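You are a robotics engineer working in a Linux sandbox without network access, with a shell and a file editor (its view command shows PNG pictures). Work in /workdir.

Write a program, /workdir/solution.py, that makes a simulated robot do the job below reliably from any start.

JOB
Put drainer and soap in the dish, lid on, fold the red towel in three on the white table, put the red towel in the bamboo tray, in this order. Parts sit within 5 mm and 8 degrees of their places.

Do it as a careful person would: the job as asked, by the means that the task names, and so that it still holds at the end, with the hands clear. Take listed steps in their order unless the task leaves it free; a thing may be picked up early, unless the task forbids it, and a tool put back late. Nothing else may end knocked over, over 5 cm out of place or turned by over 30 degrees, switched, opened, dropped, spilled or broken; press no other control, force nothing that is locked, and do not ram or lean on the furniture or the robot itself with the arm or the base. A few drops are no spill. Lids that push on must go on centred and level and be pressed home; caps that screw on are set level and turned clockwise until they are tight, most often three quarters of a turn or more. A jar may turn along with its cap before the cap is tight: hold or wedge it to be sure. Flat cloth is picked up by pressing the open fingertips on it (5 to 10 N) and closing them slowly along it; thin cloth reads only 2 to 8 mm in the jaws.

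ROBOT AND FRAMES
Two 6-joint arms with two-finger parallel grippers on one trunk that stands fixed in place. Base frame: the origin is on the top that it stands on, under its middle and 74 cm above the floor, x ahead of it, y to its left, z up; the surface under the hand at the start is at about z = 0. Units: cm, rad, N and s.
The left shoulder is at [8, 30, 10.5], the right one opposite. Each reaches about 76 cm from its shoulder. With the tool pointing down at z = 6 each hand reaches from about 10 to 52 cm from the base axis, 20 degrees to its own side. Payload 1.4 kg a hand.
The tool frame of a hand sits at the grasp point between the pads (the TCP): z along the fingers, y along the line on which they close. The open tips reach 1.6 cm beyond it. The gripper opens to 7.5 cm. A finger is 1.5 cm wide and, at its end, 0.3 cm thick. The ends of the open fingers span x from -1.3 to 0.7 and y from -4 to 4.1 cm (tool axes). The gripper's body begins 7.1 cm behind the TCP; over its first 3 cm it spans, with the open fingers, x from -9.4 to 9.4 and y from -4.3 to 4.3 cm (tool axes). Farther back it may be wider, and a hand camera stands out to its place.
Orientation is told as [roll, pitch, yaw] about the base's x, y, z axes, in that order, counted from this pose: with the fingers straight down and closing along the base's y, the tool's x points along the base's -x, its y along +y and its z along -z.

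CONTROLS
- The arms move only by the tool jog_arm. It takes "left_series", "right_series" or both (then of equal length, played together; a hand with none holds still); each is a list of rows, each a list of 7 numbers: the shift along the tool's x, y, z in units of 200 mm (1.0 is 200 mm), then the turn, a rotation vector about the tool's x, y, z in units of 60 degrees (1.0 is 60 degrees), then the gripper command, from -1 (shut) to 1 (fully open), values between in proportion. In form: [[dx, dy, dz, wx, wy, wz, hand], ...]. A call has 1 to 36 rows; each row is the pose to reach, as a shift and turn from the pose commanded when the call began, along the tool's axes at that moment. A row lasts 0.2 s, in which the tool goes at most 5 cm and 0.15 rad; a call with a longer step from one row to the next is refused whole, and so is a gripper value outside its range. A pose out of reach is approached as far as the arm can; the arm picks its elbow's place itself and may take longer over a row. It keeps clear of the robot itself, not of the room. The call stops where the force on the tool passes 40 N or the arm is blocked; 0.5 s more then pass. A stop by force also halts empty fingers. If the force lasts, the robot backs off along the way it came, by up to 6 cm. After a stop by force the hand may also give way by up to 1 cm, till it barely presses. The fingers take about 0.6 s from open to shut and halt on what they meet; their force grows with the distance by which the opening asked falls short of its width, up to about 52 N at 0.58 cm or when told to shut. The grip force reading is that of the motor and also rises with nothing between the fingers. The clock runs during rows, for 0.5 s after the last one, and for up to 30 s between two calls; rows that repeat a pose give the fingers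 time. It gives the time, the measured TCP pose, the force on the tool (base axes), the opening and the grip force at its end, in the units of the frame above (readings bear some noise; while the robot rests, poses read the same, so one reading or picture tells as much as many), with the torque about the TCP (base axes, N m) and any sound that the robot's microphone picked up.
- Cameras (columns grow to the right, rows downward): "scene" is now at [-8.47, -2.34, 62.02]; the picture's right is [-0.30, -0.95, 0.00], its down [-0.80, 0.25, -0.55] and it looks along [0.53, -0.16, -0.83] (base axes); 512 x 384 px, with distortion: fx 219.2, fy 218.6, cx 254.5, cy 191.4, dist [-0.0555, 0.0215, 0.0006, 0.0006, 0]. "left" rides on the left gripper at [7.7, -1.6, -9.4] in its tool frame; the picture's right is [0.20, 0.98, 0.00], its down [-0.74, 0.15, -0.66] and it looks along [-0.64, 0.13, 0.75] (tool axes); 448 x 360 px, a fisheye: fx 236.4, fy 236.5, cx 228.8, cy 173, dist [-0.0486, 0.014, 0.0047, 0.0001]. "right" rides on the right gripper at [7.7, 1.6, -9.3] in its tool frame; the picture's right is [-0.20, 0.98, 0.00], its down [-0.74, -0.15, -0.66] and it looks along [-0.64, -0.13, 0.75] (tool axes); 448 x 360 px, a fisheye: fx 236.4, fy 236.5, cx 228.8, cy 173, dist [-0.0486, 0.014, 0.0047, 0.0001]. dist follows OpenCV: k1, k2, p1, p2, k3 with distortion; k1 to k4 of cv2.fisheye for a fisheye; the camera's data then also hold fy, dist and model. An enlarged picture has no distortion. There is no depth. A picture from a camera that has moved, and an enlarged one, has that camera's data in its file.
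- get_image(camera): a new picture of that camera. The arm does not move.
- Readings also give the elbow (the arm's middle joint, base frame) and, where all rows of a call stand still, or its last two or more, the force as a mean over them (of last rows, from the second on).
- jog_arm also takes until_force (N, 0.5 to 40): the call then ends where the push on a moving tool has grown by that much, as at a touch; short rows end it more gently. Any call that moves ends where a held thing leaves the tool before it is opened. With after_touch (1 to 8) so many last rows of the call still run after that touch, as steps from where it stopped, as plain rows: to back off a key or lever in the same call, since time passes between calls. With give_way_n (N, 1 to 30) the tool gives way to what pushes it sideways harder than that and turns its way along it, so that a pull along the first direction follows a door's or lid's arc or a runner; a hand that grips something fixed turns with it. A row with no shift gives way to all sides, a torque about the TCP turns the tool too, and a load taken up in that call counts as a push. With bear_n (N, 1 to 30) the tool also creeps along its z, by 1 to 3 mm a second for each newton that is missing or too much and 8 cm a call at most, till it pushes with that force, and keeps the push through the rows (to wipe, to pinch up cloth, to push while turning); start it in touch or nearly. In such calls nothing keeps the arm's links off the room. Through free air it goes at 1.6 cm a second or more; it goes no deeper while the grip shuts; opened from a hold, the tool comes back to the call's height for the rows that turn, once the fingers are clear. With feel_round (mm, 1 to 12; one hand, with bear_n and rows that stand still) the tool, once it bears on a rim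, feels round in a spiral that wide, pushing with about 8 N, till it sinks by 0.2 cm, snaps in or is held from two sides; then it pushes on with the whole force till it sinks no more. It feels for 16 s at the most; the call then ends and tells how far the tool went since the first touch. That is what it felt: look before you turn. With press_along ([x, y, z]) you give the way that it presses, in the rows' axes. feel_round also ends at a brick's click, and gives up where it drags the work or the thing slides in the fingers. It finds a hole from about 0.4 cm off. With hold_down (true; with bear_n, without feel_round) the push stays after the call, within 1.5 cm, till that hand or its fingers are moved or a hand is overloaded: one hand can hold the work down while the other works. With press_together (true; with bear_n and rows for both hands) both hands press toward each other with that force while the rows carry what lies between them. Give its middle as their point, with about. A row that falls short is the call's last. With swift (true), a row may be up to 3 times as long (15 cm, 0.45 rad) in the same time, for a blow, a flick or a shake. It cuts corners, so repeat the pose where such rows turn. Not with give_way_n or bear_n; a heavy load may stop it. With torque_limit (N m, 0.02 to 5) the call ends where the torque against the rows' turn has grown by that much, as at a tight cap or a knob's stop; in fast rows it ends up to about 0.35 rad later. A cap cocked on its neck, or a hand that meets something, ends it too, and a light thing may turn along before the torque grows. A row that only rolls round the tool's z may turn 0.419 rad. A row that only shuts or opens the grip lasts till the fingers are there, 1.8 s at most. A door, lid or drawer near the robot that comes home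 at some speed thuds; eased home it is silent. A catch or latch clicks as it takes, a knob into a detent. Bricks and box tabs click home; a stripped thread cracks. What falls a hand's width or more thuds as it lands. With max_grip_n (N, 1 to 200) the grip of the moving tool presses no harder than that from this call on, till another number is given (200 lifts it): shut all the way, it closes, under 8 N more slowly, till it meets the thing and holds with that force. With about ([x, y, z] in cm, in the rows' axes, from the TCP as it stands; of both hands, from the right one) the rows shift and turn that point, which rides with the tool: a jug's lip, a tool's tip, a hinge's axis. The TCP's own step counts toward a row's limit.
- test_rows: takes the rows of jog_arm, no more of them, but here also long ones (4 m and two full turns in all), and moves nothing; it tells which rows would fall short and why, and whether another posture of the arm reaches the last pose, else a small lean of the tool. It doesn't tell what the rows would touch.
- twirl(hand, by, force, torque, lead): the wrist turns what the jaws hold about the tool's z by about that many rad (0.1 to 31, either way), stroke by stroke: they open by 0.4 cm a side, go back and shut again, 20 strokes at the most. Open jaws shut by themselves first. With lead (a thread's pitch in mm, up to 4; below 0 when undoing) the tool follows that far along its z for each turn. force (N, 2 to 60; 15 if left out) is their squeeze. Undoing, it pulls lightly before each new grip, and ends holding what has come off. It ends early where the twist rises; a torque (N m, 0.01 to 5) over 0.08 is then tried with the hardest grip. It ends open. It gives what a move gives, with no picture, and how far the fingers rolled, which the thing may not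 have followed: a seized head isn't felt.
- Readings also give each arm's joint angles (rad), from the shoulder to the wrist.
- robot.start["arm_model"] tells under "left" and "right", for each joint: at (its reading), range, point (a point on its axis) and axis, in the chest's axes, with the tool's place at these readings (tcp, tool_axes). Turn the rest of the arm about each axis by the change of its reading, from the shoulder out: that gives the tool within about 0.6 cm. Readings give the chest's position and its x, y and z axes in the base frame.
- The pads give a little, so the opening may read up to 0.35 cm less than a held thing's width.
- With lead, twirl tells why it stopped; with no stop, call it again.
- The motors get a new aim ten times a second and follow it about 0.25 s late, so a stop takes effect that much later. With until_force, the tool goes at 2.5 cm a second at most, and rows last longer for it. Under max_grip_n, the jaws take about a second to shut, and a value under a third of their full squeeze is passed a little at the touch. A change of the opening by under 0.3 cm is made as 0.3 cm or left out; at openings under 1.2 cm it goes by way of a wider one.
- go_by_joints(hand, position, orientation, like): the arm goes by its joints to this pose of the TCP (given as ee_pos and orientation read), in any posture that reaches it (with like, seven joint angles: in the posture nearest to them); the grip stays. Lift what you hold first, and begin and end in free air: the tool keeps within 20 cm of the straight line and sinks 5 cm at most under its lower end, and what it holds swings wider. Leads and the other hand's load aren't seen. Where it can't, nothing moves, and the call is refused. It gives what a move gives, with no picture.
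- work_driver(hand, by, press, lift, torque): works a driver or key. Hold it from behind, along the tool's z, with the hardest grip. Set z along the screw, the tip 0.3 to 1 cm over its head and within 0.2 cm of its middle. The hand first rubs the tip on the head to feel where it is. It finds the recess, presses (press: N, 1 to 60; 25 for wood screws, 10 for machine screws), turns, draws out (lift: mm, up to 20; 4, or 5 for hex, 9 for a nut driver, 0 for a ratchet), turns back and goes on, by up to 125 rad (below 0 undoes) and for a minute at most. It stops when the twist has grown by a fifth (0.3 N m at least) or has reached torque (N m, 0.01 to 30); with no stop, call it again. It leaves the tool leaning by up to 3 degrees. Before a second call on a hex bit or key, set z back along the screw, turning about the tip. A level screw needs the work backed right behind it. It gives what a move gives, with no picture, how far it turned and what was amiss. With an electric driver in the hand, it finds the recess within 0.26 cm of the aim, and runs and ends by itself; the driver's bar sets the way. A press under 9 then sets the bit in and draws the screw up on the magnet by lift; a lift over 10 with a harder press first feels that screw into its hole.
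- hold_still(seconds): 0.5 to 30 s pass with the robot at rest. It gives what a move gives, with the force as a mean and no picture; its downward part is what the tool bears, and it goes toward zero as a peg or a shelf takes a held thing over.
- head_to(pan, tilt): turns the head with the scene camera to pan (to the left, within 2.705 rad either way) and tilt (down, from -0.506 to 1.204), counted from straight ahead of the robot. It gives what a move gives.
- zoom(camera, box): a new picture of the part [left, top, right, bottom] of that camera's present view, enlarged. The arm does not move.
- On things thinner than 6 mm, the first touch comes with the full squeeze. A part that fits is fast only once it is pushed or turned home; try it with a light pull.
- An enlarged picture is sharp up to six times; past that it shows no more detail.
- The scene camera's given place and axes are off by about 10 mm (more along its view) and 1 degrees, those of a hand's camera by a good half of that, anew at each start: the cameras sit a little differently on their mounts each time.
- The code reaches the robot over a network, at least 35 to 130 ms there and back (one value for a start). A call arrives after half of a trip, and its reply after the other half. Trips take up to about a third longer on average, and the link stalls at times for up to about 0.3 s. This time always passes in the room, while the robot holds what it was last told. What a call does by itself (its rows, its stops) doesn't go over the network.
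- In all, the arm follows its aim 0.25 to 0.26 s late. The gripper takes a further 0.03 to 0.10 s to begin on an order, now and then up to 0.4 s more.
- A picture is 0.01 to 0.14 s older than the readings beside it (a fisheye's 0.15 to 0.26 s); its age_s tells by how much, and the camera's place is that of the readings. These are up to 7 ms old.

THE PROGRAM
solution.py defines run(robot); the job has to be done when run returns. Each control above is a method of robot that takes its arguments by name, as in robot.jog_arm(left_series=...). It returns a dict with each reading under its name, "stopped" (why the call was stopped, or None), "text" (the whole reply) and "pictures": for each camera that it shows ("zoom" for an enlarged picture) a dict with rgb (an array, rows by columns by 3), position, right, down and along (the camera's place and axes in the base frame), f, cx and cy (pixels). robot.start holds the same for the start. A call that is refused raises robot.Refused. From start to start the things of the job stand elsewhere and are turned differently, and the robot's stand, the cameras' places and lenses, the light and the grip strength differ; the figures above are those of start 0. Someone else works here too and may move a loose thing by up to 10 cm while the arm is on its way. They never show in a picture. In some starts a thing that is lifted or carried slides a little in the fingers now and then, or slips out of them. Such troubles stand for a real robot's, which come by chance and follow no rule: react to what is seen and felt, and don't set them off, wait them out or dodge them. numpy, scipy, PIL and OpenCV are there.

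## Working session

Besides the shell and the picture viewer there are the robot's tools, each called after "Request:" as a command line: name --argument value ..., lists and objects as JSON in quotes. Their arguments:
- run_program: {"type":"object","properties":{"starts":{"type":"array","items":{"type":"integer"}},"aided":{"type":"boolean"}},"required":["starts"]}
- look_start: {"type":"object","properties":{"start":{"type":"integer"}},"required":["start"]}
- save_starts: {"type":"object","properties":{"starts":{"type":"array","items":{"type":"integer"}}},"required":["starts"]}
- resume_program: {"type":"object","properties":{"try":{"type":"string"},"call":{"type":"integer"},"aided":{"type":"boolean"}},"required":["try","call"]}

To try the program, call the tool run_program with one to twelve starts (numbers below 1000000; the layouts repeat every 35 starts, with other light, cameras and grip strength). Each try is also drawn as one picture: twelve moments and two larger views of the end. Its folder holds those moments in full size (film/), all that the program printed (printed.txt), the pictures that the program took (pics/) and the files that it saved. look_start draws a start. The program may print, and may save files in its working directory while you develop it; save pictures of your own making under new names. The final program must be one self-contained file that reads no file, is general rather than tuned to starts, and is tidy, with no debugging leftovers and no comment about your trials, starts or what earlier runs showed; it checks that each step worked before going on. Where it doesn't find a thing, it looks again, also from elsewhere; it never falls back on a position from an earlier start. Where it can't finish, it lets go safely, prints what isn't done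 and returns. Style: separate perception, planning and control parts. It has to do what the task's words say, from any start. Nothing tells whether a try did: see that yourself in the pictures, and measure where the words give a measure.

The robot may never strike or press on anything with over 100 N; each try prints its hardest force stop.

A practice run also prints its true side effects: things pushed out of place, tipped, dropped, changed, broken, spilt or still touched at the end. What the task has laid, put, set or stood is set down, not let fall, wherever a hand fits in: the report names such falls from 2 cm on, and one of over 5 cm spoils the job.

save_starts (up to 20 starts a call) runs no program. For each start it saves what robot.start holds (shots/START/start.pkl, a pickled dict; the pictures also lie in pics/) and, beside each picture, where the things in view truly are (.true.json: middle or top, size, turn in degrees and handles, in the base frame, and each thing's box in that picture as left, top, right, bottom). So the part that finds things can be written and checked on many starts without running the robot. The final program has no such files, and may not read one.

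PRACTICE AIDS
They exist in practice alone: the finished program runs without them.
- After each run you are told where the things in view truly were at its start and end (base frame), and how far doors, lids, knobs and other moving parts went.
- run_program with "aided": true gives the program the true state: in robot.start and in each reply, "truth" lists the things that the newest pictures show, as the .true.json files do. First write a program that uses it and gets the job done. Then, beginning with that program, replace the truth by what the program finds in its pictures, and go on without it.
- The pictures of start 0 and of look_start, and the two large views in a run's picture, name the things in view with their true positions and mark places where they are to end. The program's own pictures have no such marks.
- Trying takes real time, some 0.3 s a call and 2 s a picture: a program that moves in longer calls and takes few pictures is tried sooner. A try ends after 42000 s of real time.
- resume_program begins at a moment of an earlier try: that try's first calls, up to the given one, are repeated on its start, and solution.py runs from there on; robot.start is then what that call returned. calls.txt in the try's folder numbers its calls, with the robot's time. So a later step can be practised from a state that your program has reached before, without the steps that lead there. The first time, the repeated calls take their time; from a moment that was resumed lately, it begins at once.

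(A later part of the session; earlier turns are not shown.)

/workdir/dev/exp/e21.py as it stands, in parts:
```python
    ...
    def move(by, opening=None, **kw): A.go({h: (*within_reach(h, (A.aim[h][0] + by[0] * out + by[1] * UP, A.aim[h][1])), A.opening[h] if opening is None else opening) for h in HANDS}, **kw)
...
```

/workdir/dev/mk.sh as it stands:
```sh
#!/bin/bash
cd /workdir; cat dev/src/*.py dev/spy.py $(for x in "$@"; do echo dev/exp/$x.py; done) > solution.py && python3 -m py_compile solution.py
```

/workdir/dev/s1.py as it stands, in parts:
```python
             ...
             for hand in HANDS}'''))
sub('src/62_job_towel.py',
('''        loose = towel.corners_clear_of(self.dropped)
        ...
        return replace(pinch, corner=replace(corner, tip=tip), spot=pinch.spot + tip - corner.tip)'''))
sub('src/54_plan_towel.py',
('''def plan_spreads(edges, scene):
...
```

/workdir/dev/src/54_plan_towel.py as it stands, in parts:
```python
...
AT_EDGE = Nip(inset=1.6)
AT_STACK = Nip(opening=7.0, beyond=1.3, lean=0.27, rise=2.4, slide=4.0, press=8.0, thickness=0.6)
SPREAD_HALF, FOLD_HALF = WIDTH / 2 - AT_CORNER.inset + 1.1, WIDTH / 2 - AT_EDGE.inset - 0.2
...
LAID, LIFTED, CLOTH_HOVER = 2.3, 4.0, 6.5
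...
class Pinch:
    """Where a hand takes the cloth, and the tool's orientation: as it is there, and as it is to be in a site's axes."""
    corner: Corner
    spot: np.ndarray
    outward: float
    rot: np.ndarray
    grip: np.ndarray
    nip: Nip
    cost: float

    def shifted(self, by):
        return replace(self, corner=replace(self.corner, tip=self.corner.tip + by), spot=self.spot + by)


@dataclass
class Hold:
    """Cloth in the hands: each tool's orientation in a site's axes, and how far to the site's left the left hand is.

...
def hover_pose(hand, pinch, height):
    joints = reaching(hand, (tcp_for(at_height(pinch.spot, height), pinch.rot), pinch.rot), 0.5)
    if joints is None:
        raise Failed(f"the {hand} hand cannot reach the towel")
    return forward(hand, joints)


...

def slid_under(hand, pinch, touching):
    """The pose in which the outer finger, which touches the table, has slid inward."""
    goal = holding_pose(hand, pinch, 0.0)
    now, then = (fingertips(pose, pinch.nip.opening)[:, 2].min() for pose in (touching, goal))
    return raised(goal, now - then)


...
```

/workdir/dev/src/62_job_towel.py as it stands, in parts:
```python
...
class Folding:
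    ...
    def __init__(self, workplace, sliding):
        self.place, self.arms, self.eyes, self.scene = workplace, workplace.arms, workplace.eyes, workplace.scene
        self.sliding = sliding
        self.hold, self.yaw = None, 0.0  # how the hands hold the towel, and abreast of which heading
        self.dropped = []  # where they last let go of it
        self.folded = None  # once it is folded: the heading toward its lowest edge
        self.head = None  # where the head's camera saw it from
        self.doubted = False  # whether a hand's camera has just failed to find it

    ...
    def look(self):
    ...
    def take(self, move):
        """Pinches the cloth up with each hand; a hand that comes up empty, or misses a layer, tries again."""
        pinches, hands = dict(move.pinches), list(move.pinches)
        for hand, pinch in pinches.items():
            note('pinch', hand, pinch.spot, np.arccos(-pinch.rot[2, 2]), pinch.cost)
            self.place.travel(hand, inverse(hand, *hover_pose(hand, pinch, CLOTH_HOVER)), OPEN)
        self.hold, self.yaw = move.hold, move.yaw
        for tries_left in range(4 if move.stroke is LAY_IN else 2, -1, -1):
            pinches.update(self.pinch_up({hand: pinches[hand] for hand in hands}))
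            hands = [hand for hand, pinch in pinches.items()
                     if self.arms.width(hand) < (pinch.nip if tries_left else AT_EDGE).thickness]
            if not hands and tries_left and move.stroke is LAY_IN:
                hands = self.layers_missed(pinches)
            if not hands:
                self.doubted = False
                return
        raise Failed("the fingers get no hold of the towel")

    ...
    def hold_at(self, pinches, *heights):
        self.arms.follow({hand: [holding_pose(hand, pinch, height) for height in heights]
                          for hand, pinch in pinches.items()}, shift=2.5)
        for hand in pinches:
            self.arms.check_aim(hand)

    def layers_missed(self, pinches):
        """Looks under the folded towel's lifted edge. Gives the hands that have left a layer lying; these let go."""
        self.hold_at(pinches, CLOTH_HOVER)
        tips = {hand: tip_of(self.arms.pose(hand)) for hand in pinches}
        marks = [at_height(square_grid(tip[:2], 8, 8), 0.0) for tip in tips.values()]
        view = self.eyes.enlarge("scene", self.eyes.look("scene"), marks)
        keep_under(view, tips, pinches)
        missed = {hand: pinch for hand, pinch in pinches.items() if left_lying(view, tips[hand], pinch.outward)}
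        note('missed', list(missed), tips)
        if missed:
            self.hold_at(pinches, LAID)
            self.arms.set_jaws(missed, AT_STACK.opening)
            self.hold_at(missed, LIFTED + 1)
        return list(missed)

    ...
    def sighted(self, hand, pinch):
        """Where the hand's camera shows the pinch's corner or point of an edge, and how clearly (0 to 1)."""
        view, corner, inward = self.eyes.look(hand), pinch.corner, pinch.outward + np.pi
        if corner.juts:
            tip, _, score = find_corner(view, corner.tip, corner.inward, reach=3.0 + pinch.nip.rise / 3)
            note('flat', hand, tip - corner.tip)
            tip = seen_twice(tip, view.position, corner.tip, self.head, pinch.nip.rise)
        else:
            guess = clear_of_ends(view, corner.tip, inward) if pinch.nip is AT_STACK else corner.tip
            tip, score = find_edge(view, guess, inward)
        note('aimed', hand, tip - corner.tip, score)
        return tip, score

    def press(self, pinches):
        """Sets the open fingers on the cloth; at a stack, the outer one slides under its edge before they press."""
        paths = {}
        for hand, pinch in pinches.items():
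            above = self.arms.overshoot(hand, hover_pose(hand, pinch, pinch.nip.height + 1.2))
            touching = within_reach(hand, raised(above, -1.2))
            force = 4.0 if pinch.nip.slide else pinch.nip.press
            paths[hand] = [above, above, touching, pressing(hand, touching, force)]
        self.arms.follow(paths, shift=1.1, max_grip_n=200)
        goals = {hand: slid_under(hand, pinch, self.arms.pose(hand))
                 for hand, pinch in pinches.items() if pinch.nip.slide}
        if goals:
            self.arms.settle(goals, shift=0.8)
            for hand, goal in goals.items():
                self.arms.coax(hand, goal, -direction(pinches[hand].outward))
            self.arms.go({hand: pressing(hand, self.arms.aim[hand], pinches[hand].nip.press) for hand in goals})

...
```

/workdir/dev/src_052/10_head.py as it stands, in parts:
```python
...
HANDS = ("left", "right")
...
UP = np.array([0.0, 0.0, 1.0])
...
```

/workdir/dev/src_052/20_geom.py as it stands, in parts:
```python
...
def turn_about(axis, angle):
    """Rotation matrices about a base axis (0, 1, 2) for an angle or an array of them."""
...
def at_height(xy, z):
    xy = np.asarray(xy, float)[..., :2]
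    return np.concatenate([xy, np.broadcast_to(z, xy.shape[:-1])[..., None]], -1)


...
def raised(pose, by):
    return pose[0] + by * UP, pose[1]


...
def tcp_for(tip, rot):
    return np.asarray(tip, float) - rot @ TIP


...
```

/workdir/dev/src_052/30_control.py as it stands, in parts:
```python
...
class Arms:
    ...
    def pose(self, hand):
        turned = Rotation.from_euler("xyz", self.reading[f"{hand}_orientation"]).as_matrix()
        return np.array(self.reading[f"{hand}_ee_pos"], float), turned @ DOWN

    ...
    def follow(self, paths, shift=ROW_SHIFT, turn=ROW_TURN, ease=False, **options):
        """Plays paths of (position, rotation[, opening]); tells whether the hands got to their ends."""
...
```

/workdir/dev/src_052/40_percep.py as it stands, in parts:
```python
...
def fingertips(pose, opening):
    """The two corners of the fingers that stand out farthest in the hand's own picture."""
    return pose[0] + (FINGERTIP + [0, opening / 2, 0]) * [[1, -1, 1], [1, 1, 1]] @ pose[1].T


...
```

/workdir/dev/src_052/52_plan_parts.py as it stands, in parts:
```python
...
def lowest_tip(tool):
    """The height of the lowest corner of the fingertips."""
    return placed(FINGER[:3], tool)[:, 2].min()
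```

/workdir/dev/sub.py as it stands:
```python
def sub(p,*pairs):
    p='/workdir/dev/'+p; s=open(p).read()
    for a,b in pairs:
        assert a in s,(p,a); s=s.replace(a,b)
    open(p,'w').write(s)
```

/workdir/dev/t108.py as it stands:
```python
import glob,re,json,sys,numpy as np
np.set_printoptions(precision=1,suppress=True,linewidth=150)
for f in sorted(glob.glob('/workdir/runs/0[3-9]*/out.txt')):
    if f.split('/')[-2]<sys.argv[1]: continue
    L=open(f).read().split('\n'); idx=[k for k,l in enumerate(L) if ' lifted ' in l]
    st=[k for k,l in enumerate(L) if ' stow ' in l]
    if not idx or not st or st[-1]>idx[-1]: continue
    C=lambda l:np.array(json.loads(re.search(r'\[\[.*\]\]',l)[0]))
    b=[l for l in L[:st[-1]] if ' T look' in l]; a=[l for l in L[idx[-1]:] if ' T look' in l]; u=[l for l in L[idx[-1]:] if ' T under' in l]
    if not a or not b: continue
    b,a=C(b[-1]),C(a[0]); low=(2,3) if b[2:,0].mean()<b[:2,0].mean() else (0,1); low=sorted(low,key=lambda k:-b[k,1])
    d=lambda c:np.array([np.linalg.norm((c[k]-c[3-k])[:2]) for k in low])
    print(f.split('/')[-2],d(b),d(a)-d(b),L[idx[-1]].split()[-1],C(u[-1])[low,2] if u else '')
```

```bash
cd /workdir/dev; python3 - <<'E'
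from sub import sub
sub('src/54_plan_towel.py',("lean=0.27, rise=2.4,","lean=0.27, rise=3.6,"),
('''    """Where a hand takes the cloth, and the tool's orientation: as it is there, and as it is to be in a site's axes."""
''','''    """Where a hand takes the cloth, and the tool's orientation: as it is there, and as it is to be in a site's axes.

    The floor is the table's height by that hand's readings.
    """
'''),
("""    cost: float

    def shifted(self, by):
        return replace(self, corner=replace(self.corner, tip=self.corner.tip + by), spot=self.spot + by)
""","""    cost: float
    floor: float = 0.0

    def shifted(self, by):
        return replace(self, corner=replace(self.corner, tip=self.corner.tip + by), spot=self.spot + by)

    def upright(self):
        return replace(self, rot=turn_about(2, self.outward) @ self.grip)
"""),
("(tcp_for(at_height(pinch.spot, height), pinch.rot), pinch.rot), 0.5)","(tcp_for(at_height(pinch.spot, pinch.floor + height), pinch.rot), pinch.rot), 0.5)"))
sub('src/62_job_towel.py',
("""        self.doubted = False  # whether""","""        self.floors = dict.fromkeys(HANDS, 0.0)  # at what height, by the readings, the fingers last met the table
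        self.doubted = False  # whether"""),
("""        pinches, hands = dict(move.pinches), list(move.pinches)
        for hand, pinch in pinches.items():
""","""        pinches = {hand: replace(pinch, floor=self.floors[hand]) for hand, pinch in move.pinches.items()}
        for hand, pinch in pinches.items():
"""),
("""        self.hold, self.yaw = move.hold, move.yaw
""","""        self.hold, self.yaw, hands = move.hold, move.yaw, list(pinches)
"""),
("""        self.hold_at(pinches, CLOTH_HOVER)
""","""        self.hold_at({hand: pinch.upright() for hand, pinch in pinches.items()}, CLOTH_HOVER)
"""),
("""        view, corner, inward = self.eyes.look(hand), pinch.corner, pinch.outward + np.pi
""","""        view, corner, inward = self.eyes.look(hand), pinch.corner, pinch.outward + np.pi
        view = replace(view, position=view.position - pinch.floor * UP)
"""),
("""        self.arms.follow(paths, shift=1.1, max_grip_n=200)
""","""        self.arms.follow(paths, shift=1.1, max_grip_n=200)
        self.floors.update({hand: np.clip(lowest_tip(self.arms.pose(hand), pinch) - 0.1, 0.0, 2.0)
                            for hand, pinch in pinches.items() if pinch.nip is AT_EDGE})
"""))
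sub('src/54_plan_towel.py',
('''def slid_under(hand, pinch, touching):''','''def lowest_tip(pose, pinch):
    return fingertips(pose, pinch.nip.opening)[:, 2].min()


def slid_under(hand, pinch, touching):'''),
("""    now, then = (fingertips(pose, pinch.nip.opening)[:, 2].min() for pose in (touching, goal))
    return raised(goal, now - then)
""","""    return raised(goal, lowest_tip(touching, pinch) - lowest_tip(goal, pinch))
"""))
E
sed -n '/^class View/,/def project/p' src/40_percep.py | head -40; sed -n '/^def reaching/,/^def pressing/p' src/20_geom.py; bash mk.sh light
```

```text
class View:
    """A picture with its camera.

    The columns of `axes` are the picture's right, its down and the line of sight; `hidden` marks the robot itself.
    """
    rgb: np.ndarray
    position: np.ndarray
    axes: np.ndarray
    matrix: np.ndarray
    distortion: np.ndarray
    fisheye: bool
    hidden: np.ndarray = False

    @classmethod
    def of(cls, picture):
        matrix = np.array([[picture["f"], 0, picture["cx"]], [0, picture.get("fy", picture["f"]), picture["cy"]],
                           [0, 0, 1.0]])
        axes = Rotation.from_matrix(np.array([picture["right"], picture["down"], picture["along"]]).T).as_matrix()
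        return cls(np.asarray(picture["rgb"]), np.array(picture["position"], float), axes, matrix,
                   np.array(picture.get("dist", np.zeros(5)), float), picture.get("model") == "fisheye")

    def moved(self, correction):
        """The same picture from a camera that is shifted and turned by six numbers in its own axes."""
        return replace(self, position=self.position + self.axes @ correction[:3],
                       axes=self.axes @ rotation_matrix(correction[3:]))

    def project(self, points):
def reaching(hand, pose, most_lean):
    """Joint angles for a pose, with the tool leaning outward as little as it has to; None if that is too much."""
    options = (inverse(hand, *leaning(hand, pose, lean)) for lean in np.arange(0, most_lean + 1e-6, 0.02))
    return next((joints for joints in options if joint_room(joints) > 0.02), None)


def within_limits(joints, room):
    return np.clip(joints, LIMITS[:, 0] + room, LIMITS[:, 1] - room)


def within_reach(hand, pose):
    """The pose with the tool leaning outward as far as it has to or, if that is no help, with a joint at its end."""
    joints = reaching(hand, pose, 0.6)
    joints = within_limits(inverse(hand, *pose[:2]), 0.02) if joints is None else joints
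    return pose if np.isnan(joints).any() else forward(hand, joints)


def pressing(hand, pose, force):
```

```bash
cd /workdir/dev && cat t82.py | head -40; nproc
```

```text
exec(open('/workdir/dev/lib.py').read())
def scene_of(n):
    T=shot(n)['truth']; P=lambda t:standing(np.array(t.get('centre',t.get('top')))[:2],np.radians(t['yaw']))
    tb=find(T,'table'); sc=Scene(P(tb)); d=P(find(T,'dish')); tr=P(find(T,'tray') or next(t for t in T if 'tray' in t['name']))
    sc.poses={TRAY:standing(tr[0][:2],yaw_of(tr)+np.pi/2),LID:d,DISH:d}; return sc
class FT:
    def __init__(s,site): s.e=[(Corner(at_site(site,0,-15),0),Corner(at_site(site,0,15),0))]
    def open_edges(s): return s.e
rng=np.random.default_rng(0)
for n in map(int,sys.argv[1:]):
    try: sc=scene_of(n)
    except Exception as e: print(n,'no truth',e); continue
    sl=plan_clearing(sc)
    if sl: sc.poses[TRAY]=sl[2][-1]
    site=spread_sites(sc)[0]; mv=next(plan_folds(FT(site),sc),None)
    if mv is None: print(n,'NO FOLD'); continue
    O=rigid_things(sc,(TRAY,)); O.blocks=O.blocks[:-1]; s=f'{n} fold {mv.site} room {floor_room(sc,mv.site[None],0,17,DISH)[0]:.1f} gaps'
    rng=np.random.default_rng(n)
    for k in range(3):
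        st=np.array([*at_site(mv.site,8.5,0),mv.site[2]+np.pi,17.0]); st[:3]+=rng.normal(size=3)*[1.3,1.3,0.05]
        try: m,slide=plan_stow(st,sc)
        except Failed: s+=' FAIL'; continue
        g=min(O.gap(*[x[7:] for x in arm_spheres(h,inverse(h,*hover_pose(h,replace(p,spot=p.spot-f*2.2*direction(p.outward)),0.7)),7.0)]) for h,p in m.pinches.items() for f in (0,1))
        s+=f' {g:.1f}({m.hold.half})'
    print(s,flush=True)
2
```

Request:
run_program --starts '[610,1030,1065,575,606,613,1098,1116,1042,1002,1076,1110]' --aided true

```text
start 610: the program ran to its end; ended at 19 s after 22 calls; force stops 0; side effects: welcome drainer is still touched; picture: runs/074_start610/film.png
truly, at the start (base frame, cm): teal soap dish middle [33.1, -3.9, 0.7], turned 49.0 degrees; slatted soap drainer middle [33.8, -18.1, 0.7], turned -114.0 degrees; purple soap bar middle [19.1, 7.4, 1.0], turned 137.0 degrees; teal china lid middle [17.1, -12.9, 3.2], turned -118.0 degrees; red towel middle [41.1, 22.0, 2.0], its own corners [[55.2, 18.4, 0.8], [43.4, 28.8, 0.3], [26.9, 34.8, 4.1], [38.3, 9.1, 0.3]], 29% lying open; white table top [36.2, 25.1, 0.0], turned 46.0 degrees; bamboo tray middle [62.5, 46.9, 1.4], turned 65.0 degrees
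truly, at the end (base frame, cm): teal soap dish middle [33.1, -3.9, 0.7], turned 49.0 degrees; slatted soap drainer middle [34.2, -5.7, 4.8], turned -127.0 degrees; purple soap bar middle [19.1, 7.4, 1.0], turned 137.0 degrees; teal china lid middle [17.1, -12.9, 3.2], turned -118.0 degrees; red towel middle [41.1, 22.0, 2.0], its own corners [[55.2, 18.4, 0.8], [43.4, 28.8, 0.3], [26.9, 34.8, 4.1], [38.3, 9.1, 0.3]], 29% lying open; white table top [36.2, 25.1, 0.0], turned 46.0 degrees; bamboo tray inside top [62.5, 46.9, 0.6], turned 65.0 degrees

start 1030: the program ran to its end; ended at 18 s after 22 calls; force stops 0; side effects: welcome drainer is still touched; picture: runs/074_start1030/film.png
truly, at the start (base frame, cm): teal soap dish middle [33.1, -3.9, 0.7], turned 49.0 degrees; slatted soap drainer middle [33.8, -18.1, 0.7], turned -114.0 degrees; purple soap bar middle [19.1, 7.4, 1.0], turned 137.0 degrees; teal china lid middle [17.1, -12.9, 3.2], turned -118.0 degrees; red towel middle [41.1, 22.0, 2.0], its own corners [[55.2, 18.4, 0.8], [43.4, 28.8, 0.3], [26.9, 34.8, 4.1], [38.3, 9.1, 0.3]], 29% lying open; white table top [36.2, 25.1, 0.0], turned 46.0 degrees; bamboo tray middle [62.5, 46.9, 1.4], turned 65.0 degrees
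truly, at the end (base frame, cm): teal soap dish middle [33.1, -3.9, 0.7], turned 49.0 degrees; slatted soap drainer middle [34.0, -5.6, 5.0], turned -127.0 degrees; purple soap bar middle [19.1, 7.4, 1.0], turned 137.0 degrees; teal china lid middle [17.1, -12.9, 3.2], turned -118.0 degrees; red towel middle [41.1, 22.0, 2.0], its own corners [[55.2, 18.4, 0.8], [43.4, 28.8, 0.3], [26.9, 34.8, 4.1], [38.3, 9.1, 0.3]], 29% lying open; white table top [36.2, 25.1, 0.0], turned 46.0 degrees; bamboo tray inside top [62.5, 46.9, 0.6], turned 65.0 degrees

start 1065: the program ran to its end; ended at 20 s after 22 calls; force stops 0; side effects: welcome drainer is still touched; picture: runs/074_start1065/film.png
truly, at the start (base frame, cm): teal soap dish middle [33.1, -3.9, 0.7], turned 49.0 degrees; slatted soap drainer middle [33.8, -18.1, 0.7], turned -114.0 degrees; purple soap bar middle [19.1, 7.4, 1.0], turned 137.0 degrees; teal china lid middle [17.1, -12.9, 3.2], turned -118.0 degrees; red towel middle [41.1, 22.0, 2.0], its own corners [[55.2, 18.4, 0.8], [43.4, 28.8, 0.3], [26.9, 34.8, 4.1], [38.3, 9.1, 0.3]], 29% lying open; white table top [36.2, 25.1, 0.0], turned 46.0 degrees; bamboo tray middle [62.5, 46.9, 1.4], turned 65.0 degrees
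truly, at the end (base frame, cm): teal soap dish middle [33.1, -3.9, 0.7], turned 49.0 degrees; slatted soap drainer middle [34.0, -5.7, 4.8], turned -128.0 degrees; purple soap bar middle [19.1, 7.4, 1.0], turned 137.0 degrees; teal china lid middle [17.1, -12.9, 3.2], turned -118.0 degrees; red towel middle [41.1, 22.0, 2.0], its own corners [[55.2, 18.4, 0.8], [43.4, 28.8, 0.3], [26.9, 34.8, 4.1], [38.3, 9.1, 0.3]], 29% lying open; white table top [36.2, 25.1, 0.0], turned 46.0 degrees; bamboo tray inside top [62.5, 46.9, 0.6], turned 65.0 degrees

start 575: the program ran to its end; ended at 19 s after 22 calls; force stops 0; side effects: welcome drainer is still touched; picture: runs/074_start575/film.png
truly, at the start (base frame, cm): teal soap dish middle [33.1, -3.9, 0.7], turned 49.0 degrees; slatted soap drainer middle [33.8, -18.1, 0.7], turned -114.0 degrees; purple soap bar middle [19.1, 7.4, 1.0], turned 137.0 degrees; teal china lid middle [17.1, -12.9, 3.2], turned -118.0 degrees; red towel middle [41.1, 22.0, 2.0], its own corners [[55.2, 18.4, 0.8], [43.4, 28.8, 0.3], [26.9, 34.8, 4.1], [38.3, 9.1, 0.3]], 29% lying open; white table top [36.2, 25.1, 0.0], turned 46.0 degrees; bamboo tray middle [62.5, 46.9, 1.4], turned 65.0 degrees
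truly, at the end (base frame, cm): teal soap dish middle [33.1, -3.9, 0.7], turned 49.0 degrees; slatted soap drainer middle [33.8, -5.7, 4.9], turned -128.0 degrees; purple soap bar middle [19.1, 7.4, 1.0], turned 137.0 degrees; teal china lid middle [17.1, -12.9, 3.2], turned -118.0 degrees; red towel middle [41.1, 22.0, 2.0], its own corners [[55.2, 18.4, 0.8], [43.4, 28.8, 0.3], [26.9, 34.8, 4.1], [38.3, 9.1, 0.3]], 29% lying open; white table top [36.2, 25.1, 0.0], turned 46.0 degrees; bamboo tray inside top [62.5, 46.9, 0.6], turned 65.0 degrees

start 606: the program ran to its end; ended at 19 s after 22 calls; force stops 0; side effects: welcome drainer is still touched; picture: runs/074_start606/film.png
truly, at the start (base frame, cm): teal soap dish middle [34.6, -25.5, 0.7], turned 72.0 degrees; slatted soap drainer middle [49.2, -49.5, 0.7], turned -12.0 degrees; purple soap bar middle [45.3, -29.5, 1.0], turned -122.0 degrees; teal china lid middle [28.7, -46.7, 3.2], turned 32.0 degrees; red towel middle [35.5, -2.6, 2.0], its own corners [[44.3, 8.5, 0.7], [30.2, 1.8, 0.3], [24.2, -3.8, 3.5], [45.8, -10.3, 0.3]], 28% lying open; white table top [29.1, -3.2, 0.0], turned 84.0 degrees; bamboo tray inside top [37.8, 25.1, 0.6], turned 81.0 degrees; bamboo tray middle [37.8, 25.1, 1.4], turned 81.0 degrees; succulent middle [-5.5, -60.7, 5.3], turned 84.0 degrees
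truly, at the end (base frame, cm): teal soap dish middle [34.6, -25.5, 0.7], turned 72.0 degrees; slatted soap drainer middle [35.1, -26.0, 4.6], turned 75.0 degrees; purple soap bar middle [45.3, -29.5, 1.0], turned -122.0 degrees; teal china lid middle [28.7, -46.7, 3.2], turned 32.0 degrees; red towel middle [35.5, -2.6, 2.0], its own corners [[44.3, 8.5, 0.7], [30.2, 1.8, 0.3], [24.2, -3.8, 3.5], [45.8, -10.3, 0.3]], 28% lying open; white table top [29.1, -3.2, 0.0], turned 84.0 degrees; bamboo tray inside top [37.8, 25.1, 0.6], turned 81.0 degrees; bamboo tray middle [37.8, 25.1, 1.4], turned 81.0 degrees

start 613: the program ran to its end; ended at 22 s after 22 calls; force stops 0; side effects: welcome drainer is still touched; picture: runs/074_start613/film.png
truly, at the start (base frame, cm): teal soap dish middle [18.1, 5.5, 0.7], turned -46.0 degrees; slatted soap drainer middle [27.9, -25.8, 0.7], turned -3.0 degrees; purple soap bar middle [34.7, -7.1, 1.0], turned 20.0 degrees; teal china lid middle [15.6, -14.8, 3.2], turned 23.0 degrees; red towel middle [42.0, 17.7, 1.9], its own corners [[54.4, 25.1, 0.5], [39.0, 24.3, 0.3], [31.1, 19.7, 2.8], [49.9, 6.6, 0.3]], 29% lying open; white table top [29.5, 22.6, 0.0], turned 56.0 degrees; bamboo tray inside top [54.7, 51.1, 0.6], turned 65.0 degrees; bamboo tray middle [54.7, 51.1, 1.4], turned 65.0 degrees
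truly, at the end (base frame, cm): teal soap dish middle [18.1, 5.5, 0.7], turned -46.0 degrees; slatted soap drainer middle [17.8, 5.5, 4.7], turned 131.0 degrees; purple soap bar middle [34.7, -7.1, 1.0], turned 20.0 degrees; teal china lid middle [15.6, -14.8, 3.2], turned 23.0 degrees; red towel middle [42.0, 17.7, 1.9], its own corners [[54.4, 25.1, 0.5], [39.0, 24.3, 0.3], [31.1, 19.7, 2.8], [49.9, 6.6, 0.3]], 29% lying open; white table top [29.5, 22.6, 0.0], turned 56.0 degrees; bamboo tray inside top [54.7, 51.1, 0.6], turned 65.0 degrees

start 1098: the program ran to its end; ended at 20 s after 23 calls; force stops 0; side effects: welcome drainer is still touched; picture: runs/074_start1098/film.png
truly, at the start (base frame, cm): teal soap dish middle [40.8, -10.2, 0.7], turned 46.0 degrees; slatted soap drainer middle [23.8, -20.0, 0.7], turned -139.0 degrees; purple soap bar middle [31.1, -2.5, 1.0], turned 8.0 degrees; teal china lid middle [24.4, 5.7, 3.2], turned -136.0 degrees; red towel middle [41.0, 24.7, 2.0], its own corners [[53.4, 22.7, 1.7], [41.3, 29.7, 0.3], [22.2, 31.5, 0.3], [39.2, 12.3, 0.5]], 31% lying open; white table top [33.5, 28.7, 0.0], turned 54.0 degrees; bamboo tray inside top [53.1, 50.0, 0.6], turned 34.0 degrees; bamboo tray middle [53.1, 50.0, 1.4], turned 34.0 degrees
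truly, at the end (base frame, cm): teal soap dish middle [40.8, -10.2, 0.7], turned 46.0 degrees; slatted soap drainer middle [40.6, -9.9, 4.8], turned -137.0 degrees; purple soap bar middle [31.1, -2.5, 1.0], turned 8.0 degrees; teal china lid middle [24.4, 5.7, 3.2], turned -136.0 degrees; red towel middle [41.0, 24.7, 2.0], its own corners [[53.4, 22.7, 1.7], [41.3, 29.7, 0.3], [22.2, 31.5, 0.3], [39.2, 12.3, 0.5]], 31% lying open; white table top [33.5, 28.7, 0.0], turned 54.0 degrees; bamboo tray inside top [53.1, 50.0, 0.6], turned 34.0 degrees

start 1116: the program ran to its end; ended at 21 s after 23 calls; force stops 0; side effects: welcome drainer is still touched; picture: runs/074_start1116/film.png
truly, at the start (base frame, cm): teal soap dish middle [16.5, -13.5, 0.7], turned -15.0 degrees; slatted soap drainer middle [36.0, 2.1, 0.7], turned 9.0 degrees; purple soap bar middle [29.8, 14.1, 1.0], turned 44.0 degrees; teal china lid middle [8.8, 12.9, 3.2], turned -20.0 degrees; red towel middle [50.6, 12.9, 2.0], its own corners [[61.6, 3.2, 1.1], [55.4, 18.3, 0.3], [41.9, 31.0, 0.9], [42.4, 2.5, 0.3]], 30% lying open; white table top [45.2, 27.8, 0.0], turned 34.0 degrees; bamboo tray inside top [70.4, 37.1, 0.6], turned 54.0 degrees; bamboo tray middle [70.4, 37.1, 1.4], turned 54.0 degrees
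truly, at the end (base frame, cm): teal soap dish middle [16.5, -13.5, 0.7], turned -15.0 degrees; slatted soap drainer middle [16.2, -13.6, 4.9], turned -17.0 degrees; purple soap bar middle [29.8, 14.1, 1.0], turned 44.0 degrees; teal china lid middle [8.8, 12.9, 3.2], turned -20.0 degrees; red towel middle [50.6, 12.9, 2.0], its own corners [[61.6, 3.2, 1.1], [55.4, 18.3, 0.3], [41.9, 31.0, 0.9], [42.4, 2.5, 0.3]], 30% lying open; white table top [45.2, 27.8, 0.0], turned 34.0 degrees; bamboo tray inside top [70.4, 37.1, 0.6], turned 54.0 degrees

start 1042: the program ran to its end; ended at 28 s after 38 calls; force stops 0; side effects: welcome drainer is still touched; picture: runs/074_start1042/film.png
truly, at the start (base frame, cm): teal soap dish middle [37.1, -43.3, 0.7], turned 68.0 degrees; slatted soap drainer middle [53.7, -29.5, 0.7], turned -57.0 degrees; purple soap bar middle [50.9, -17.5, 1.0], turned 160.0 degrees; teal china lid middle [25.6, -24.8, 3.2], turned -76.0 degrees; red towel middle [37.8, 2.7, 2.0], its own corners [[46.5, 9.6, 3.8], [36.9, 10.8, 0.3], [18.3, 3.7, 0.3], [38.0, -9.8, 0.3]], 29% lying open; white table top [27.3, 1.2, 0.0], turned 83.0 degrees; bamboo tray inside top [41.6, 25.1, 0.6], turned 67.0 degrees; bamboo tray middle [41.6, 25.1, 1.4], turned 67.0 degrees
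truly, at the end (base frame, cm): teal soap dish middle [37.1, -43.3, 0.7], turned 68.0 degrees; slatted soap drainer middle [37.0, -42.4, 4.4], turned -110.0 degrees; purple soap bar middle [50.9, -17.5, 1.0], turned 160.0 degrees; teal china lid middle [25.6, -24.8, 3.2], turned -76.0 degrees; red towel middle [37.8, 2.7, 2.0], its own corners [[46.5, 9.6, 3.8], [36.9, 10.8, 0.3], [18.3, 3.7, 0.3], [38.0, -9.8, 0.3]], 29% lying open; white table top [27.3, 1.2, 0.0], turned 83.0 degrees; bamboo tray inside top [41.6, 25.1, 0.6], turned 67.0 degrees; bamboo tray middle [41.6, 25.1, 1.4], turned 67.0 degrees

start 1002: the program ran to its end; ended at 33 s after 35 calls; force stops 0; side effects: welcome drainer is still touched; picture: runs/074_start1002/film.png
truly, at the start (base frame, cm): teal soap dish middle [40.7, -32.2, 0.7], turned 68.0 degrees; slatted soap drainer middle [54.8, -23.7, 0.7], turned -55.0 degrees; purple soap bar middle [40.3, -18.0, 1.0], turned 157.0 degrees; teal china lid middle [19.0, -24.3, 3.2], turned 99.0 degrees; red towel middle [36.9, 2.7, 1.9], its own corners [[49.1, 10.4, 0.3], [33.4, 8.9, 0.4], [17.2, -0.2, 3.1], [43.8, -9.5, 0.3]], 32% lying open; white table top [31.4, 6.0, 0.0], turned 81.0 degrees; bamboo tray inside top [47.0, 38.8, 0.6], turned 67.0 degrees; bamboo tray middle [47.0, 38.8, 1.4], turned 67.0 degrees
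truly, at the end (base frame, cm): teal soap dish middle [40.7, -32.2, 0.7], turned 68.0 degrees; slatted soap drainer middle [41.0, -32.3, 5.2], turned -112.0 degrees; purple soap bar middle [40.3, -18.0, 1.0], turned 157.0 degrees; teal china lid middle [19.0, -24.3, 3.2], turned 99.0 degrees; red towel middle [36.9, 2.7, 1.9], its own corners [[49.1, 10.4, 0.3], [33.4, 8.9, 0.4], [17.2, -0.2, 3.1], [43.8, -9.5, 0.3]], 32% lying open; white table top [31.4, 6.0, 0.0], turned 81.0 degrees; bamboo tray inside top [47.0, 38.8, 0.6], turned 67.0 degrees

start 1076: the program ran to its end; ended at 20 s after 23 calls; force stops 0; side effects: welcome drainer is still touched; picture: runs/074_start1076/film.png
truly, at the start (base frame, cm): teal soap dish middle [26.8, 7.2, 0.7], turned 145.0 degrees; slatted soap drainer middle [42.6, -14.2, 0.7], turned -50.0 degrees; purple soap bar middle [32.8, -5.0, 1.0], turned -18.0 degrees; teal china lid middle [21.4, -15.1, 3.2], turned 0.0 degrees; red towel middle [49.5, 18.4, 2.1], its own corners [[63.7, 17.4, 0.6], [49.8, 25.3, 0.3], [42.3, 27.7, 3.6], [48.5, 5.8, 0.3]], 25% lying open; white table top [41.7, 24.4, 0.0], turned 47.0 degrees; bamboo tray inside top [70.5, 52.0, 0.6], turned 40.0 degrees; bamboo tray middle [70.5, 52.0, 1.4], turned 40.0 degrees
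truly, at the end (base frame, cm): teal soap dish middle [26.8, 7.2, 0.7], turned 145.0 degrees; slatted soap drainer middle [26.9, 7.5, 4.6], turned -37.0 degrees; purple soap bar middle [32.8, -5.0, 1.0], turned -18.0 degrees; teal china lid middle [21.4, -15.1, 3.2], turned 0.0 degrees; red towel middle [49.5, 18.4, 2.1], its own corners [[63.7, 17.4, 0.6], [49.8, 25.3, 0.3], [42.3, 27.7, 3.6], [48.5, 5.8, 0.3]], 25% lying open; white table top [41.7, 24.4, 0.0], turned 47.0 degrees; bamboo tray inside top [70.5, 52.0, 0.6], turned 40.0 degrees

start 1110: the program ran to its end; ended at 46 s after 44 calls; force stops 0; side effects: welcome drainer is still touched; picture: runs/074_start1110/film.png
truly, at the start (base frame, cm): teal soap dish middle [40.1, -33.0, 0.7], turned -32.0 degrees; slatted soap drainer middle [50.9, -3.3, 0.7], turned -68.0 degrees; purple soap bar middle [40.4, -15.5, 1.0], turned -3.0 degrees; teal china lid middle [23.5, -23.4, 3.2], turned -118.0 degrees; red towel middle [36.5, 8.3, 1.9], its own corners [[47.4, 16.9, 0.3], [32.1, 13.7, 0.3], [26.8, 10.2, 3.6], [44.5, -2.5, 0.3]], 28% lying open; white table top [26.9, 9.5, 0.0], turned 84.0 degrees; bamboo tray inside top [39.4, 36.4, 0.6], turned 84.0 degrees; bamboo tray middle [39.4, 36.4, 1.4], turned 84.0 degrees
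truly, at the end (base frame, cm): teal soap dish middle [40.1, -33.0, 0.7], turned -32.0 degrees; slatted soap drainer middle [39.9, -32.8, 4.9], turned 150.0 degrees; purple soap bar middle [40.4, -15.5, 1.0], turned -3.0 degrees; teal china lid middle [23.3, -24.6, 3.2], turned -128.0 degrees; red towel middle [36.5, 8.3, 1.9], its own corners [[47.4, 16.9, 0.3], [32.1, 13.7, 0.3], [26.8, 10.2, 3.6], [44.5, -2.5, 0.3]], 28% lying open; white table top [26.9, 9.5, 0.0], turned 84.0 degrees; bamboo tray inside top [39.4, 36.4, 0.6], turned 84.0 degrees; bamboo tray middle [39.4, 36.4, 1.4], turned 84.0 degrees
```

```bash
cd /workdir && cp dev/final_052.py solution.py; cd dev; python3 t108.py 074; python3 t109.py 074 | head -8; grep -H "failed\|CRASH\|FAILED\| ! \|missed \[[lr]" ../runs/074_*/out.txt | cut -c12-150
```

```text
0 0
_start1002/out.txt:14 13s/28 failed the drainer is not where it should be
_start1002/out.txt:35 33s/64 CRASH  "solution.py", line 2917, in assemble_dish
_start1030/out.txt:22 18s/46 CRASH  "solution.py", line 2917, in assemble_dish
_start1042/out.txt:17 12s/26 failed the drainer is not where it should be
_start1042/out.txt:38 28s/70 CRASH  "solution.py", line 2917, in assemble_dish
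_start1065/out.txt:22 20s/44 CRASH  "solution.py", line 2917, in assemble_dish
_start1076/out.txt:23 20s/48 CRASH  "solution.py", line 2917, in assemble_dish
_start1098/out.txt:23 20s/39 CRASH  "solution.py", line 2917, in assemble_dish
_start1110/out.txt:44 45s/99 CRASH  "solution.py", line 2917, in assemble_dish
_start1116/out.txt:23 21s/48 CRASH  "solution.py", line 2917, in assemble_dish
_start575/out.txt:22 19s/49 CRASH  "solution.py", line 2917, in assemble_dish
_start606/out.txt:22 19s/42 CRASH  "solution.py", line 2917, in assemble_dish
_start610/out.txt:22 19s/58 CRASH  "solution.py", line 2917, in assemble_dish
_start613/out.txt:22 21s/49 CRASH  "solution.py", line 2917, in assemble_dish
Traceback (most recent call last):
  File "/workdir/dev/t109.py", line 20, in <module>
    print(len(A),len(B)); print(np.percentile(A,[0,5,25,50,75,95,100],axis=0)); print(np.percentile(B,[0,5,25,50,75,95,100],axis=0).T)
                                ~~~~~~~~~~~~~^^^^^^^^^^^^^^^^^^^^^^^^^^^^^^^^
    return _quantile_unchecked(
        a, q, axis, out, overwrite_input, method, keepdims, weights)
    return _ureduce(a,
                    func=_quantile_ureduce_func,
    ...<5 lines>...
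                    overwrite_input=overwrite_input,
                    method=method)
    r = func(a, **kwargs)
    result = _quantile(arr,
                       quantiles=q,
    ...<2 lines>...
                       out=out,
                       weights=wgt)
    slices_having_nans = np.isnan(arr[-1, ...])
                                  ~~~^^^^^^^^^
IndexError: index -1 is out of bounds for axis 0 with size 0
```

```bash
cd /workdir/dev && tail -4 ../runs/074_start610/out.txt; grep -n -A2 "def lowest_tip" src/*.py; grep -n "lowest_tip" src/*.py | cut -c1-150
```

```text
    bottom = max(SEAT[shape] - 0.05, ABOVE_RIM - lowest_tip(compose(inverted(part), tool)))
                                                 ~~~~~~~~~~^^^^^^^^^^^^^^^^^^^^^^^^^^^^^^^
TypeError: lowest_tip() missing 1 required positional argument: 'pinch'

src/52_plan_parts.py:214:def lowest_tip(tool):
src/52_plan_parts.py-215-    """The height of the lowest corner of the fingertips."""
src/52_plan_parts.py-216-    return placed(FINGER[:3], tool)[:, 2].min()
--
src/54_plan_towel.py:260:def lowest_tip(pose, pinch):
src/54_plan_towel.py-261-    return fingertips(pose, pinch.nip.opening)[:, 2].min()
src/54_plan_towel.py-262-
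src/52_plan_parts.py:214:def lowest_tip(tool):
src/54_plan_towel.py:260:def lowest_tip(pose, pinch):
src/54_plan_towel.py:267:    return raised(goal, lowest_tip(touching, pinch) - lowest_tip(goal, pinch))
src/60_job.py:199:            transfer.grip = raised(transfer.grip, max(ABOVE_RIM - lowest_tip(compose(start, transfer.grip)), 0))
src/60_job.py:274:            bottom = max(SEAT[shape] - 0.05, ABOVE_RIM - lowest_tip(compose(inverted(part), tool)))
src/62_job_towel.py:278:        self.floors.update({hand: np.clip(lowest_tip(self.arms.pose(hand), pinch) - 0.1, 0.0, 2.0)
```

```bash
cd /workdir/dev && sed -i 's/lowest_tip/finger_height/g' src/54_plan_towel.py src/62_job_towel.py && cat >> mk.sh <<'E'
grep -ohE "^(def|class) \w+" dev/src/*.py | cut -d' ' -f2 | sort | uniq -d | sed 's/^/DUPLICATE /'
E
bash mk.sh e22; python3 unused.py; (timeout 560 python3 t82.py $(seq 0 17) > /tmp/a.txt 2>&1 &  timeout 560 python3 t82.py $(seq 18 34) > /tmp/b.txt 2>&1; wait); cat /tmp/a.txt /tmp/b.txt | wc -l; grep -h "FAIL\|NO FOLD\|Error" /tmp/a.txt /tmp/b.txt
```

```text
unused top start_number
attr only stored last
unused local keep_fit 3022 a
unused local __init__ 2950 SPY
UNDEFINED follow 370 ROW_TURN
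UNDEFINED follow 370 ROW_SHIFT
UNDEFINED guarded 2977 traceback
[(413, "note('LAG', hand, self.aim[hand][0] - self.pose(hand)[0])"), (466, "note('coax', hand, (tip_of(goal) - tip_of(self.pose(hand)))[:2] @ way, self.reading[hand + '_wrist_f"), (1064, "note('found', shape.name, best[1], best[0] and best[0][0])"), (1100, "note('fit', shape.name, agrees, visible, pose[0] - poses[shape][0], np.degrees(rotation_vector(pose["), (1118, "note('rim at', len(wood) and wood[-1])"), (1130, "note('SITS', shape.name, offset, np.degrees(np.arccos(rot[2, 2])), 'true', truth_error(shape))"), (1334, "note('under', cloth_profile(view, fingers[:2], outward, np.arange(-2, 5.1, 1)).astype(float))"), (1343, "note('lower edge', site, site_between(left, right), distance(left, right), left_score, right_score)"), (1891, "note('spread site', sites[cost.argmin()], cost.min())"), (1908, "note('fold site', sites[cost.argmin()], cost.min())"), (2234, "note('stow', half, costs[0, index], site, [np.arccos(-p.rot[2, 2]) for p in pinches.values()])"), (2261, "note('table', self.scene.table[0], np.degrees(yaw_of(self.scene.table)), self.eyes.correction['scene"), (2355, "note('failed', reason)"), (2358, "note('seat error', shape.name, scene.seat_error(shape), error, truth_error(shape))"), (2390, "note('plan', shape.name, transfer.hand, np.arccos(-transfer.grip[1][2, 2]), transfer.width, transfer"), (2409, "note('nudge', shape.name, hand, np.arccos(-rot[2, 2]), shift)"), (2418, "note('nudged', self.arms.pose(hand)[0] - touching[0], self.arms.reading[hand + '_wrist_force'])"), (2463, "note('at grip', self.arms.pose(hand)[0] - goal[0], count)"), (2471, "note('width', self.arms.width(self.held.hand), self.arms.reading[self.held.hand + '_gripper_force'])"), (2506, "note('relative', compose(inverted(dish), part)[0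], np.degrees(wrap(yaw_of(part) - yaw_of(dish), np.p"), (2541, "note('blocked', self.arms.width(hand))"), (2574, "note('slide', hand, grip[0], np.arccos(-grip[1][2, 2]), berth_of(poses[0]), berth_of(poses[-1]))"), (2598, "note('rim', self.arms.width(hand), grip[0])"), (2607, "note('slid', self.arms.pose(hand)[0] - path[-1][0], rotation_vector(self.arms.pose(hand)[1] @ path[-"), (2615, "note('tray off', change[:2], np.degrees(change[2]))"), (2654, "note('failed', reason)"), (2724, "note('touch down', planned, actual)"), (2746, "note('pinch', hand, pinch.spot, np.arccos(-pinch.rot[2, 2]), pinch.cost)"), (2766, "note('pressed', {hand: (tip_of(self.arms.pose(hand)) - at_height(pinch.spot, 0), self.arms.reading[h"), (2769, "note('lifted', {hand: self.arms.width(hand) for hand in pinches})"), (2790, "note('missed', list(missed), tips)"), (2818, "note('flat', hand, tip - corner.tip)"), (2823, "note('aimed', hand, tip - corner.tip, score)"), (2918, "note('PARTS', [truth_error(s) for s in Assembly.ORDER])"), (2945, "note('END', undone)"), (2947, 'import os, pickle, time'), (2952, "s.out = open('out.txt', 'w'); s.truths = {t['name']: t for t in robot.start.get('truth', [])}"), (2953, 'global SPY; SPY = s'), (2958, "for t in r.get('truth', []): s.truths[t['name']] = t"), (2961, "if r.get('stopped') or odd: note('!', name, (r.get('stopped') or '')[:110], odd or '')"), (2964, "def save(s): pickle.dump((s.start, s.log), open('log.pkl', 'wb'))"), (2965, 'def truth(s, key): return next((t for n, t in s.truths.items() if key in n), None)'), (2966, 'SPY = None'), (2973, 'def note(*a):'), (2974, 'if SPY is None: print(*map(_fmt, a)); return'), (2975, "print(len(SPY.log), '%.0fs/%.0f' % (SPY.t, time.time() - SPY.t0), *map(_fmt, a), file=SPY.out, flush"), (2982, "except Exception as e: note('CRASH'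 if not isinstance(e, Failed) else 'FAILED', traceback.format_exc"), (2990, "cv2.imwrite(f'{len(SPY.log):03d}_{shape.name}.jpg', im, [cv2.IMWRITE_JPEG_QUALITY, 80])"), (2993, "return next((t for n, t in SPY.truths.items() if key in n and 'inside' not in n and 'goal' not in n)"), (2994, 'def truth_error(shape):'), (3000, "def _save(tag, im): cv2.imwrite(f'{len(SPY.log):03d}_{tag}.jpg', im, [cv2.IMWRITE_JPEG_QUALITY, 85])"), (3002, "t = SPY.truth('towel')"), (3003, "if t: note('T', tag, np.round(t['own_corners'], 1), t['lies_open'], t['top_z'])"), (3009, "_save('towel', im); note('towel', towel.box(), towel.area, len(towel.open_edges()), towel.is_stack()"), (3025, "C = np.array(SPY.truth('towel')['own_corners'])")]
[(1525, 'def footprint(shape, pose, margin=0.3):'), (1556, 'feet = footprint(shape, (places, rots))'), (1630, 'return Obstacles(scene, without=(shape,)).gap(*footprint(shape, (at_height(position, -20.0) + shifts, rot), 0.'), (2946, 'print("Not done: " + "; ".join(undone) + "." if undone else "The job is done.")'), (2974, 'if SPY is None: print(*map(_fmt, a)); return'), (2975, "print(len(SPY.log), '%.0fs/%.0f' % (SPY.t, time.time() - SPY.t0), *map(_fmt, a), file=SPY.out, flush=True)"), (3027, "print(tag, *['%.1f z%.1f' % (distance(C[k], C[3 - k]), C[k, 2]) for k in LOW], end='; ')")]
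35
26 fold [36.  2.  0.] room 2.6 gaps FAIL 7.3(-11.5) 3.3(-11.5)
```

Request:
run_program --starts '[610]' --aided true

```text
start 610: the program ran to its end; ended at 8 s after 14 calls; force stops 0; side effects: none; picture: runs/075_start610/film.png
truly, at the start (base frame, cm): teal soap dish middle [33.1, -3.9, 0.7], turned 49.0 degrees; slatted soap drainer middle [33.8, -18.1, 0.7], turned -114.0 degrees; purple soap bar middle [19.1, 7.4, 1.0], turned 137.0 degrees; teal china lid middle [17.1, -12.9, 3.2], turned -118.0 degrees; red towel middle [41.1, 22.0, 2.0], its own corners [[55.2, 18.4, 0.8], [43.4, 28.8, 0.3], [26.9, 34.8, 4.1], [38.3, 9.1, 0.3]], 29% lying open; white table top [36.2, 25.1, 0.0], turned 46.0 degrees; bamboo tray middle [62.5, 46.9, 1.4], turned 65.0 degrees
truly, at the end (base frame, cm): teal soap dish middle [33.1, -3.9, 0.7], turned 49.0 degrees; slatted soap drainer middle [33.8, -18.1, 0.7], turned -114.0 degrees; purple soap bar middle [19.1, 7.4, 1.0], turned 137.0 degrees; teal china lid middle [17.1, -12.9, 3.2], turned -118.0 degrees; red towel middle [41.1, 22.0, 2.0], its own corners [[55.2, 18.4, 0.8], [43.4, 28.8, 0.3], [26.9, 34.8, 4.1], [38.3, 9.1, 0.3]], 29% lying open; white table top [36.2, 25.1, 0.0], turned 46.0 degrees; bamboo tray inside top [62.5, 46.9, 0.6], turned 65.0 degrees
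look 17.6 z4.1 19.3 z0.3;
```

```bash
cd /workdir/dev && ls -d src_05*; SRC=src_052 python3 t82.py 26; bash mk.sh e22
```

```text
src_052
26 fold [36.  2.  0.] room 2.6 gaps FAIL 7.3(-11.5) 3.1(-11.5)
```

Request:
resume_program --try "052_start610" --call 190 --aided true

```text
start 610: the program ran to its end; ended at 282 s after 47 calls; force stops 0; side effects: none; picture: runs/076_start610/film.png
truly, at the start (base frame, cm): teal soap dish middle [33.1, -3.9, 0.7], turned 49.0 degrees; slatted soap drainer middle [33.8, -18.1, 0.7], turned -114.0 degrees; purple soap bar middle [19.1, 7.4, 1.0], turned 137.0 degrees; teal china lid middle [17.1, -12.9, 3.2], turned -118.0 degrees; red towel middle [41.1, 22.0, 2.0], its own corners [[55.2, 18.4, 0.8], [43.4, 28.8, 0.3], [26.9, 34.8, 4.1], [38.3, 9.1, 0.3]], 29% lying open; white table top [36.2, 25.1, 0.0], turned 46.0 degrees; bamboo tray middle [62.5, 46.9, 1.4], turned 65.0 degrees
truly, at the end (base frame, cm): teal soap dish middle [33.9, -4.8, 0.7], turned 43.0 degrees; teal china lid middle [33.9, -5.1, 3.7], turned -137.0 degrees; red towel middle [53.2, 14.7, 1.5], its own corners [[55.9, -2.3, 1.8], [64.8, 26.1, 1.6], [49.8, 30.7, 0.9], [42.1, 2.9, 0.9]], 35% lying open; white table top [36.2, 25.1, 0.0], turned 46.0 degrees; bamboo tray inside top [55.4, 15.7, 0.6], turned -24.0 degrees; bamboo tray middle [55.4, 15.7, 1.4], turned -24.0 degrees
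look 17.5 z0.3 15.9 z0.3; under 7.4 z6.2 11.0 z4.5; leg 2.7 z18.6 3.6 z17.4; leg 2.3 z10.5 3.3 z9.1; leg 6.8 z7.2 9.8 z5.1; end 15.7 z0.9 14.7 z0.9;
```

```bash
cd /workdir/dev && bash mk.sh light && tail -2 ../solution.py
```

```text
        if t and issubclass(t, s.k): note('failed', e); return True
run = guarded(run)
```

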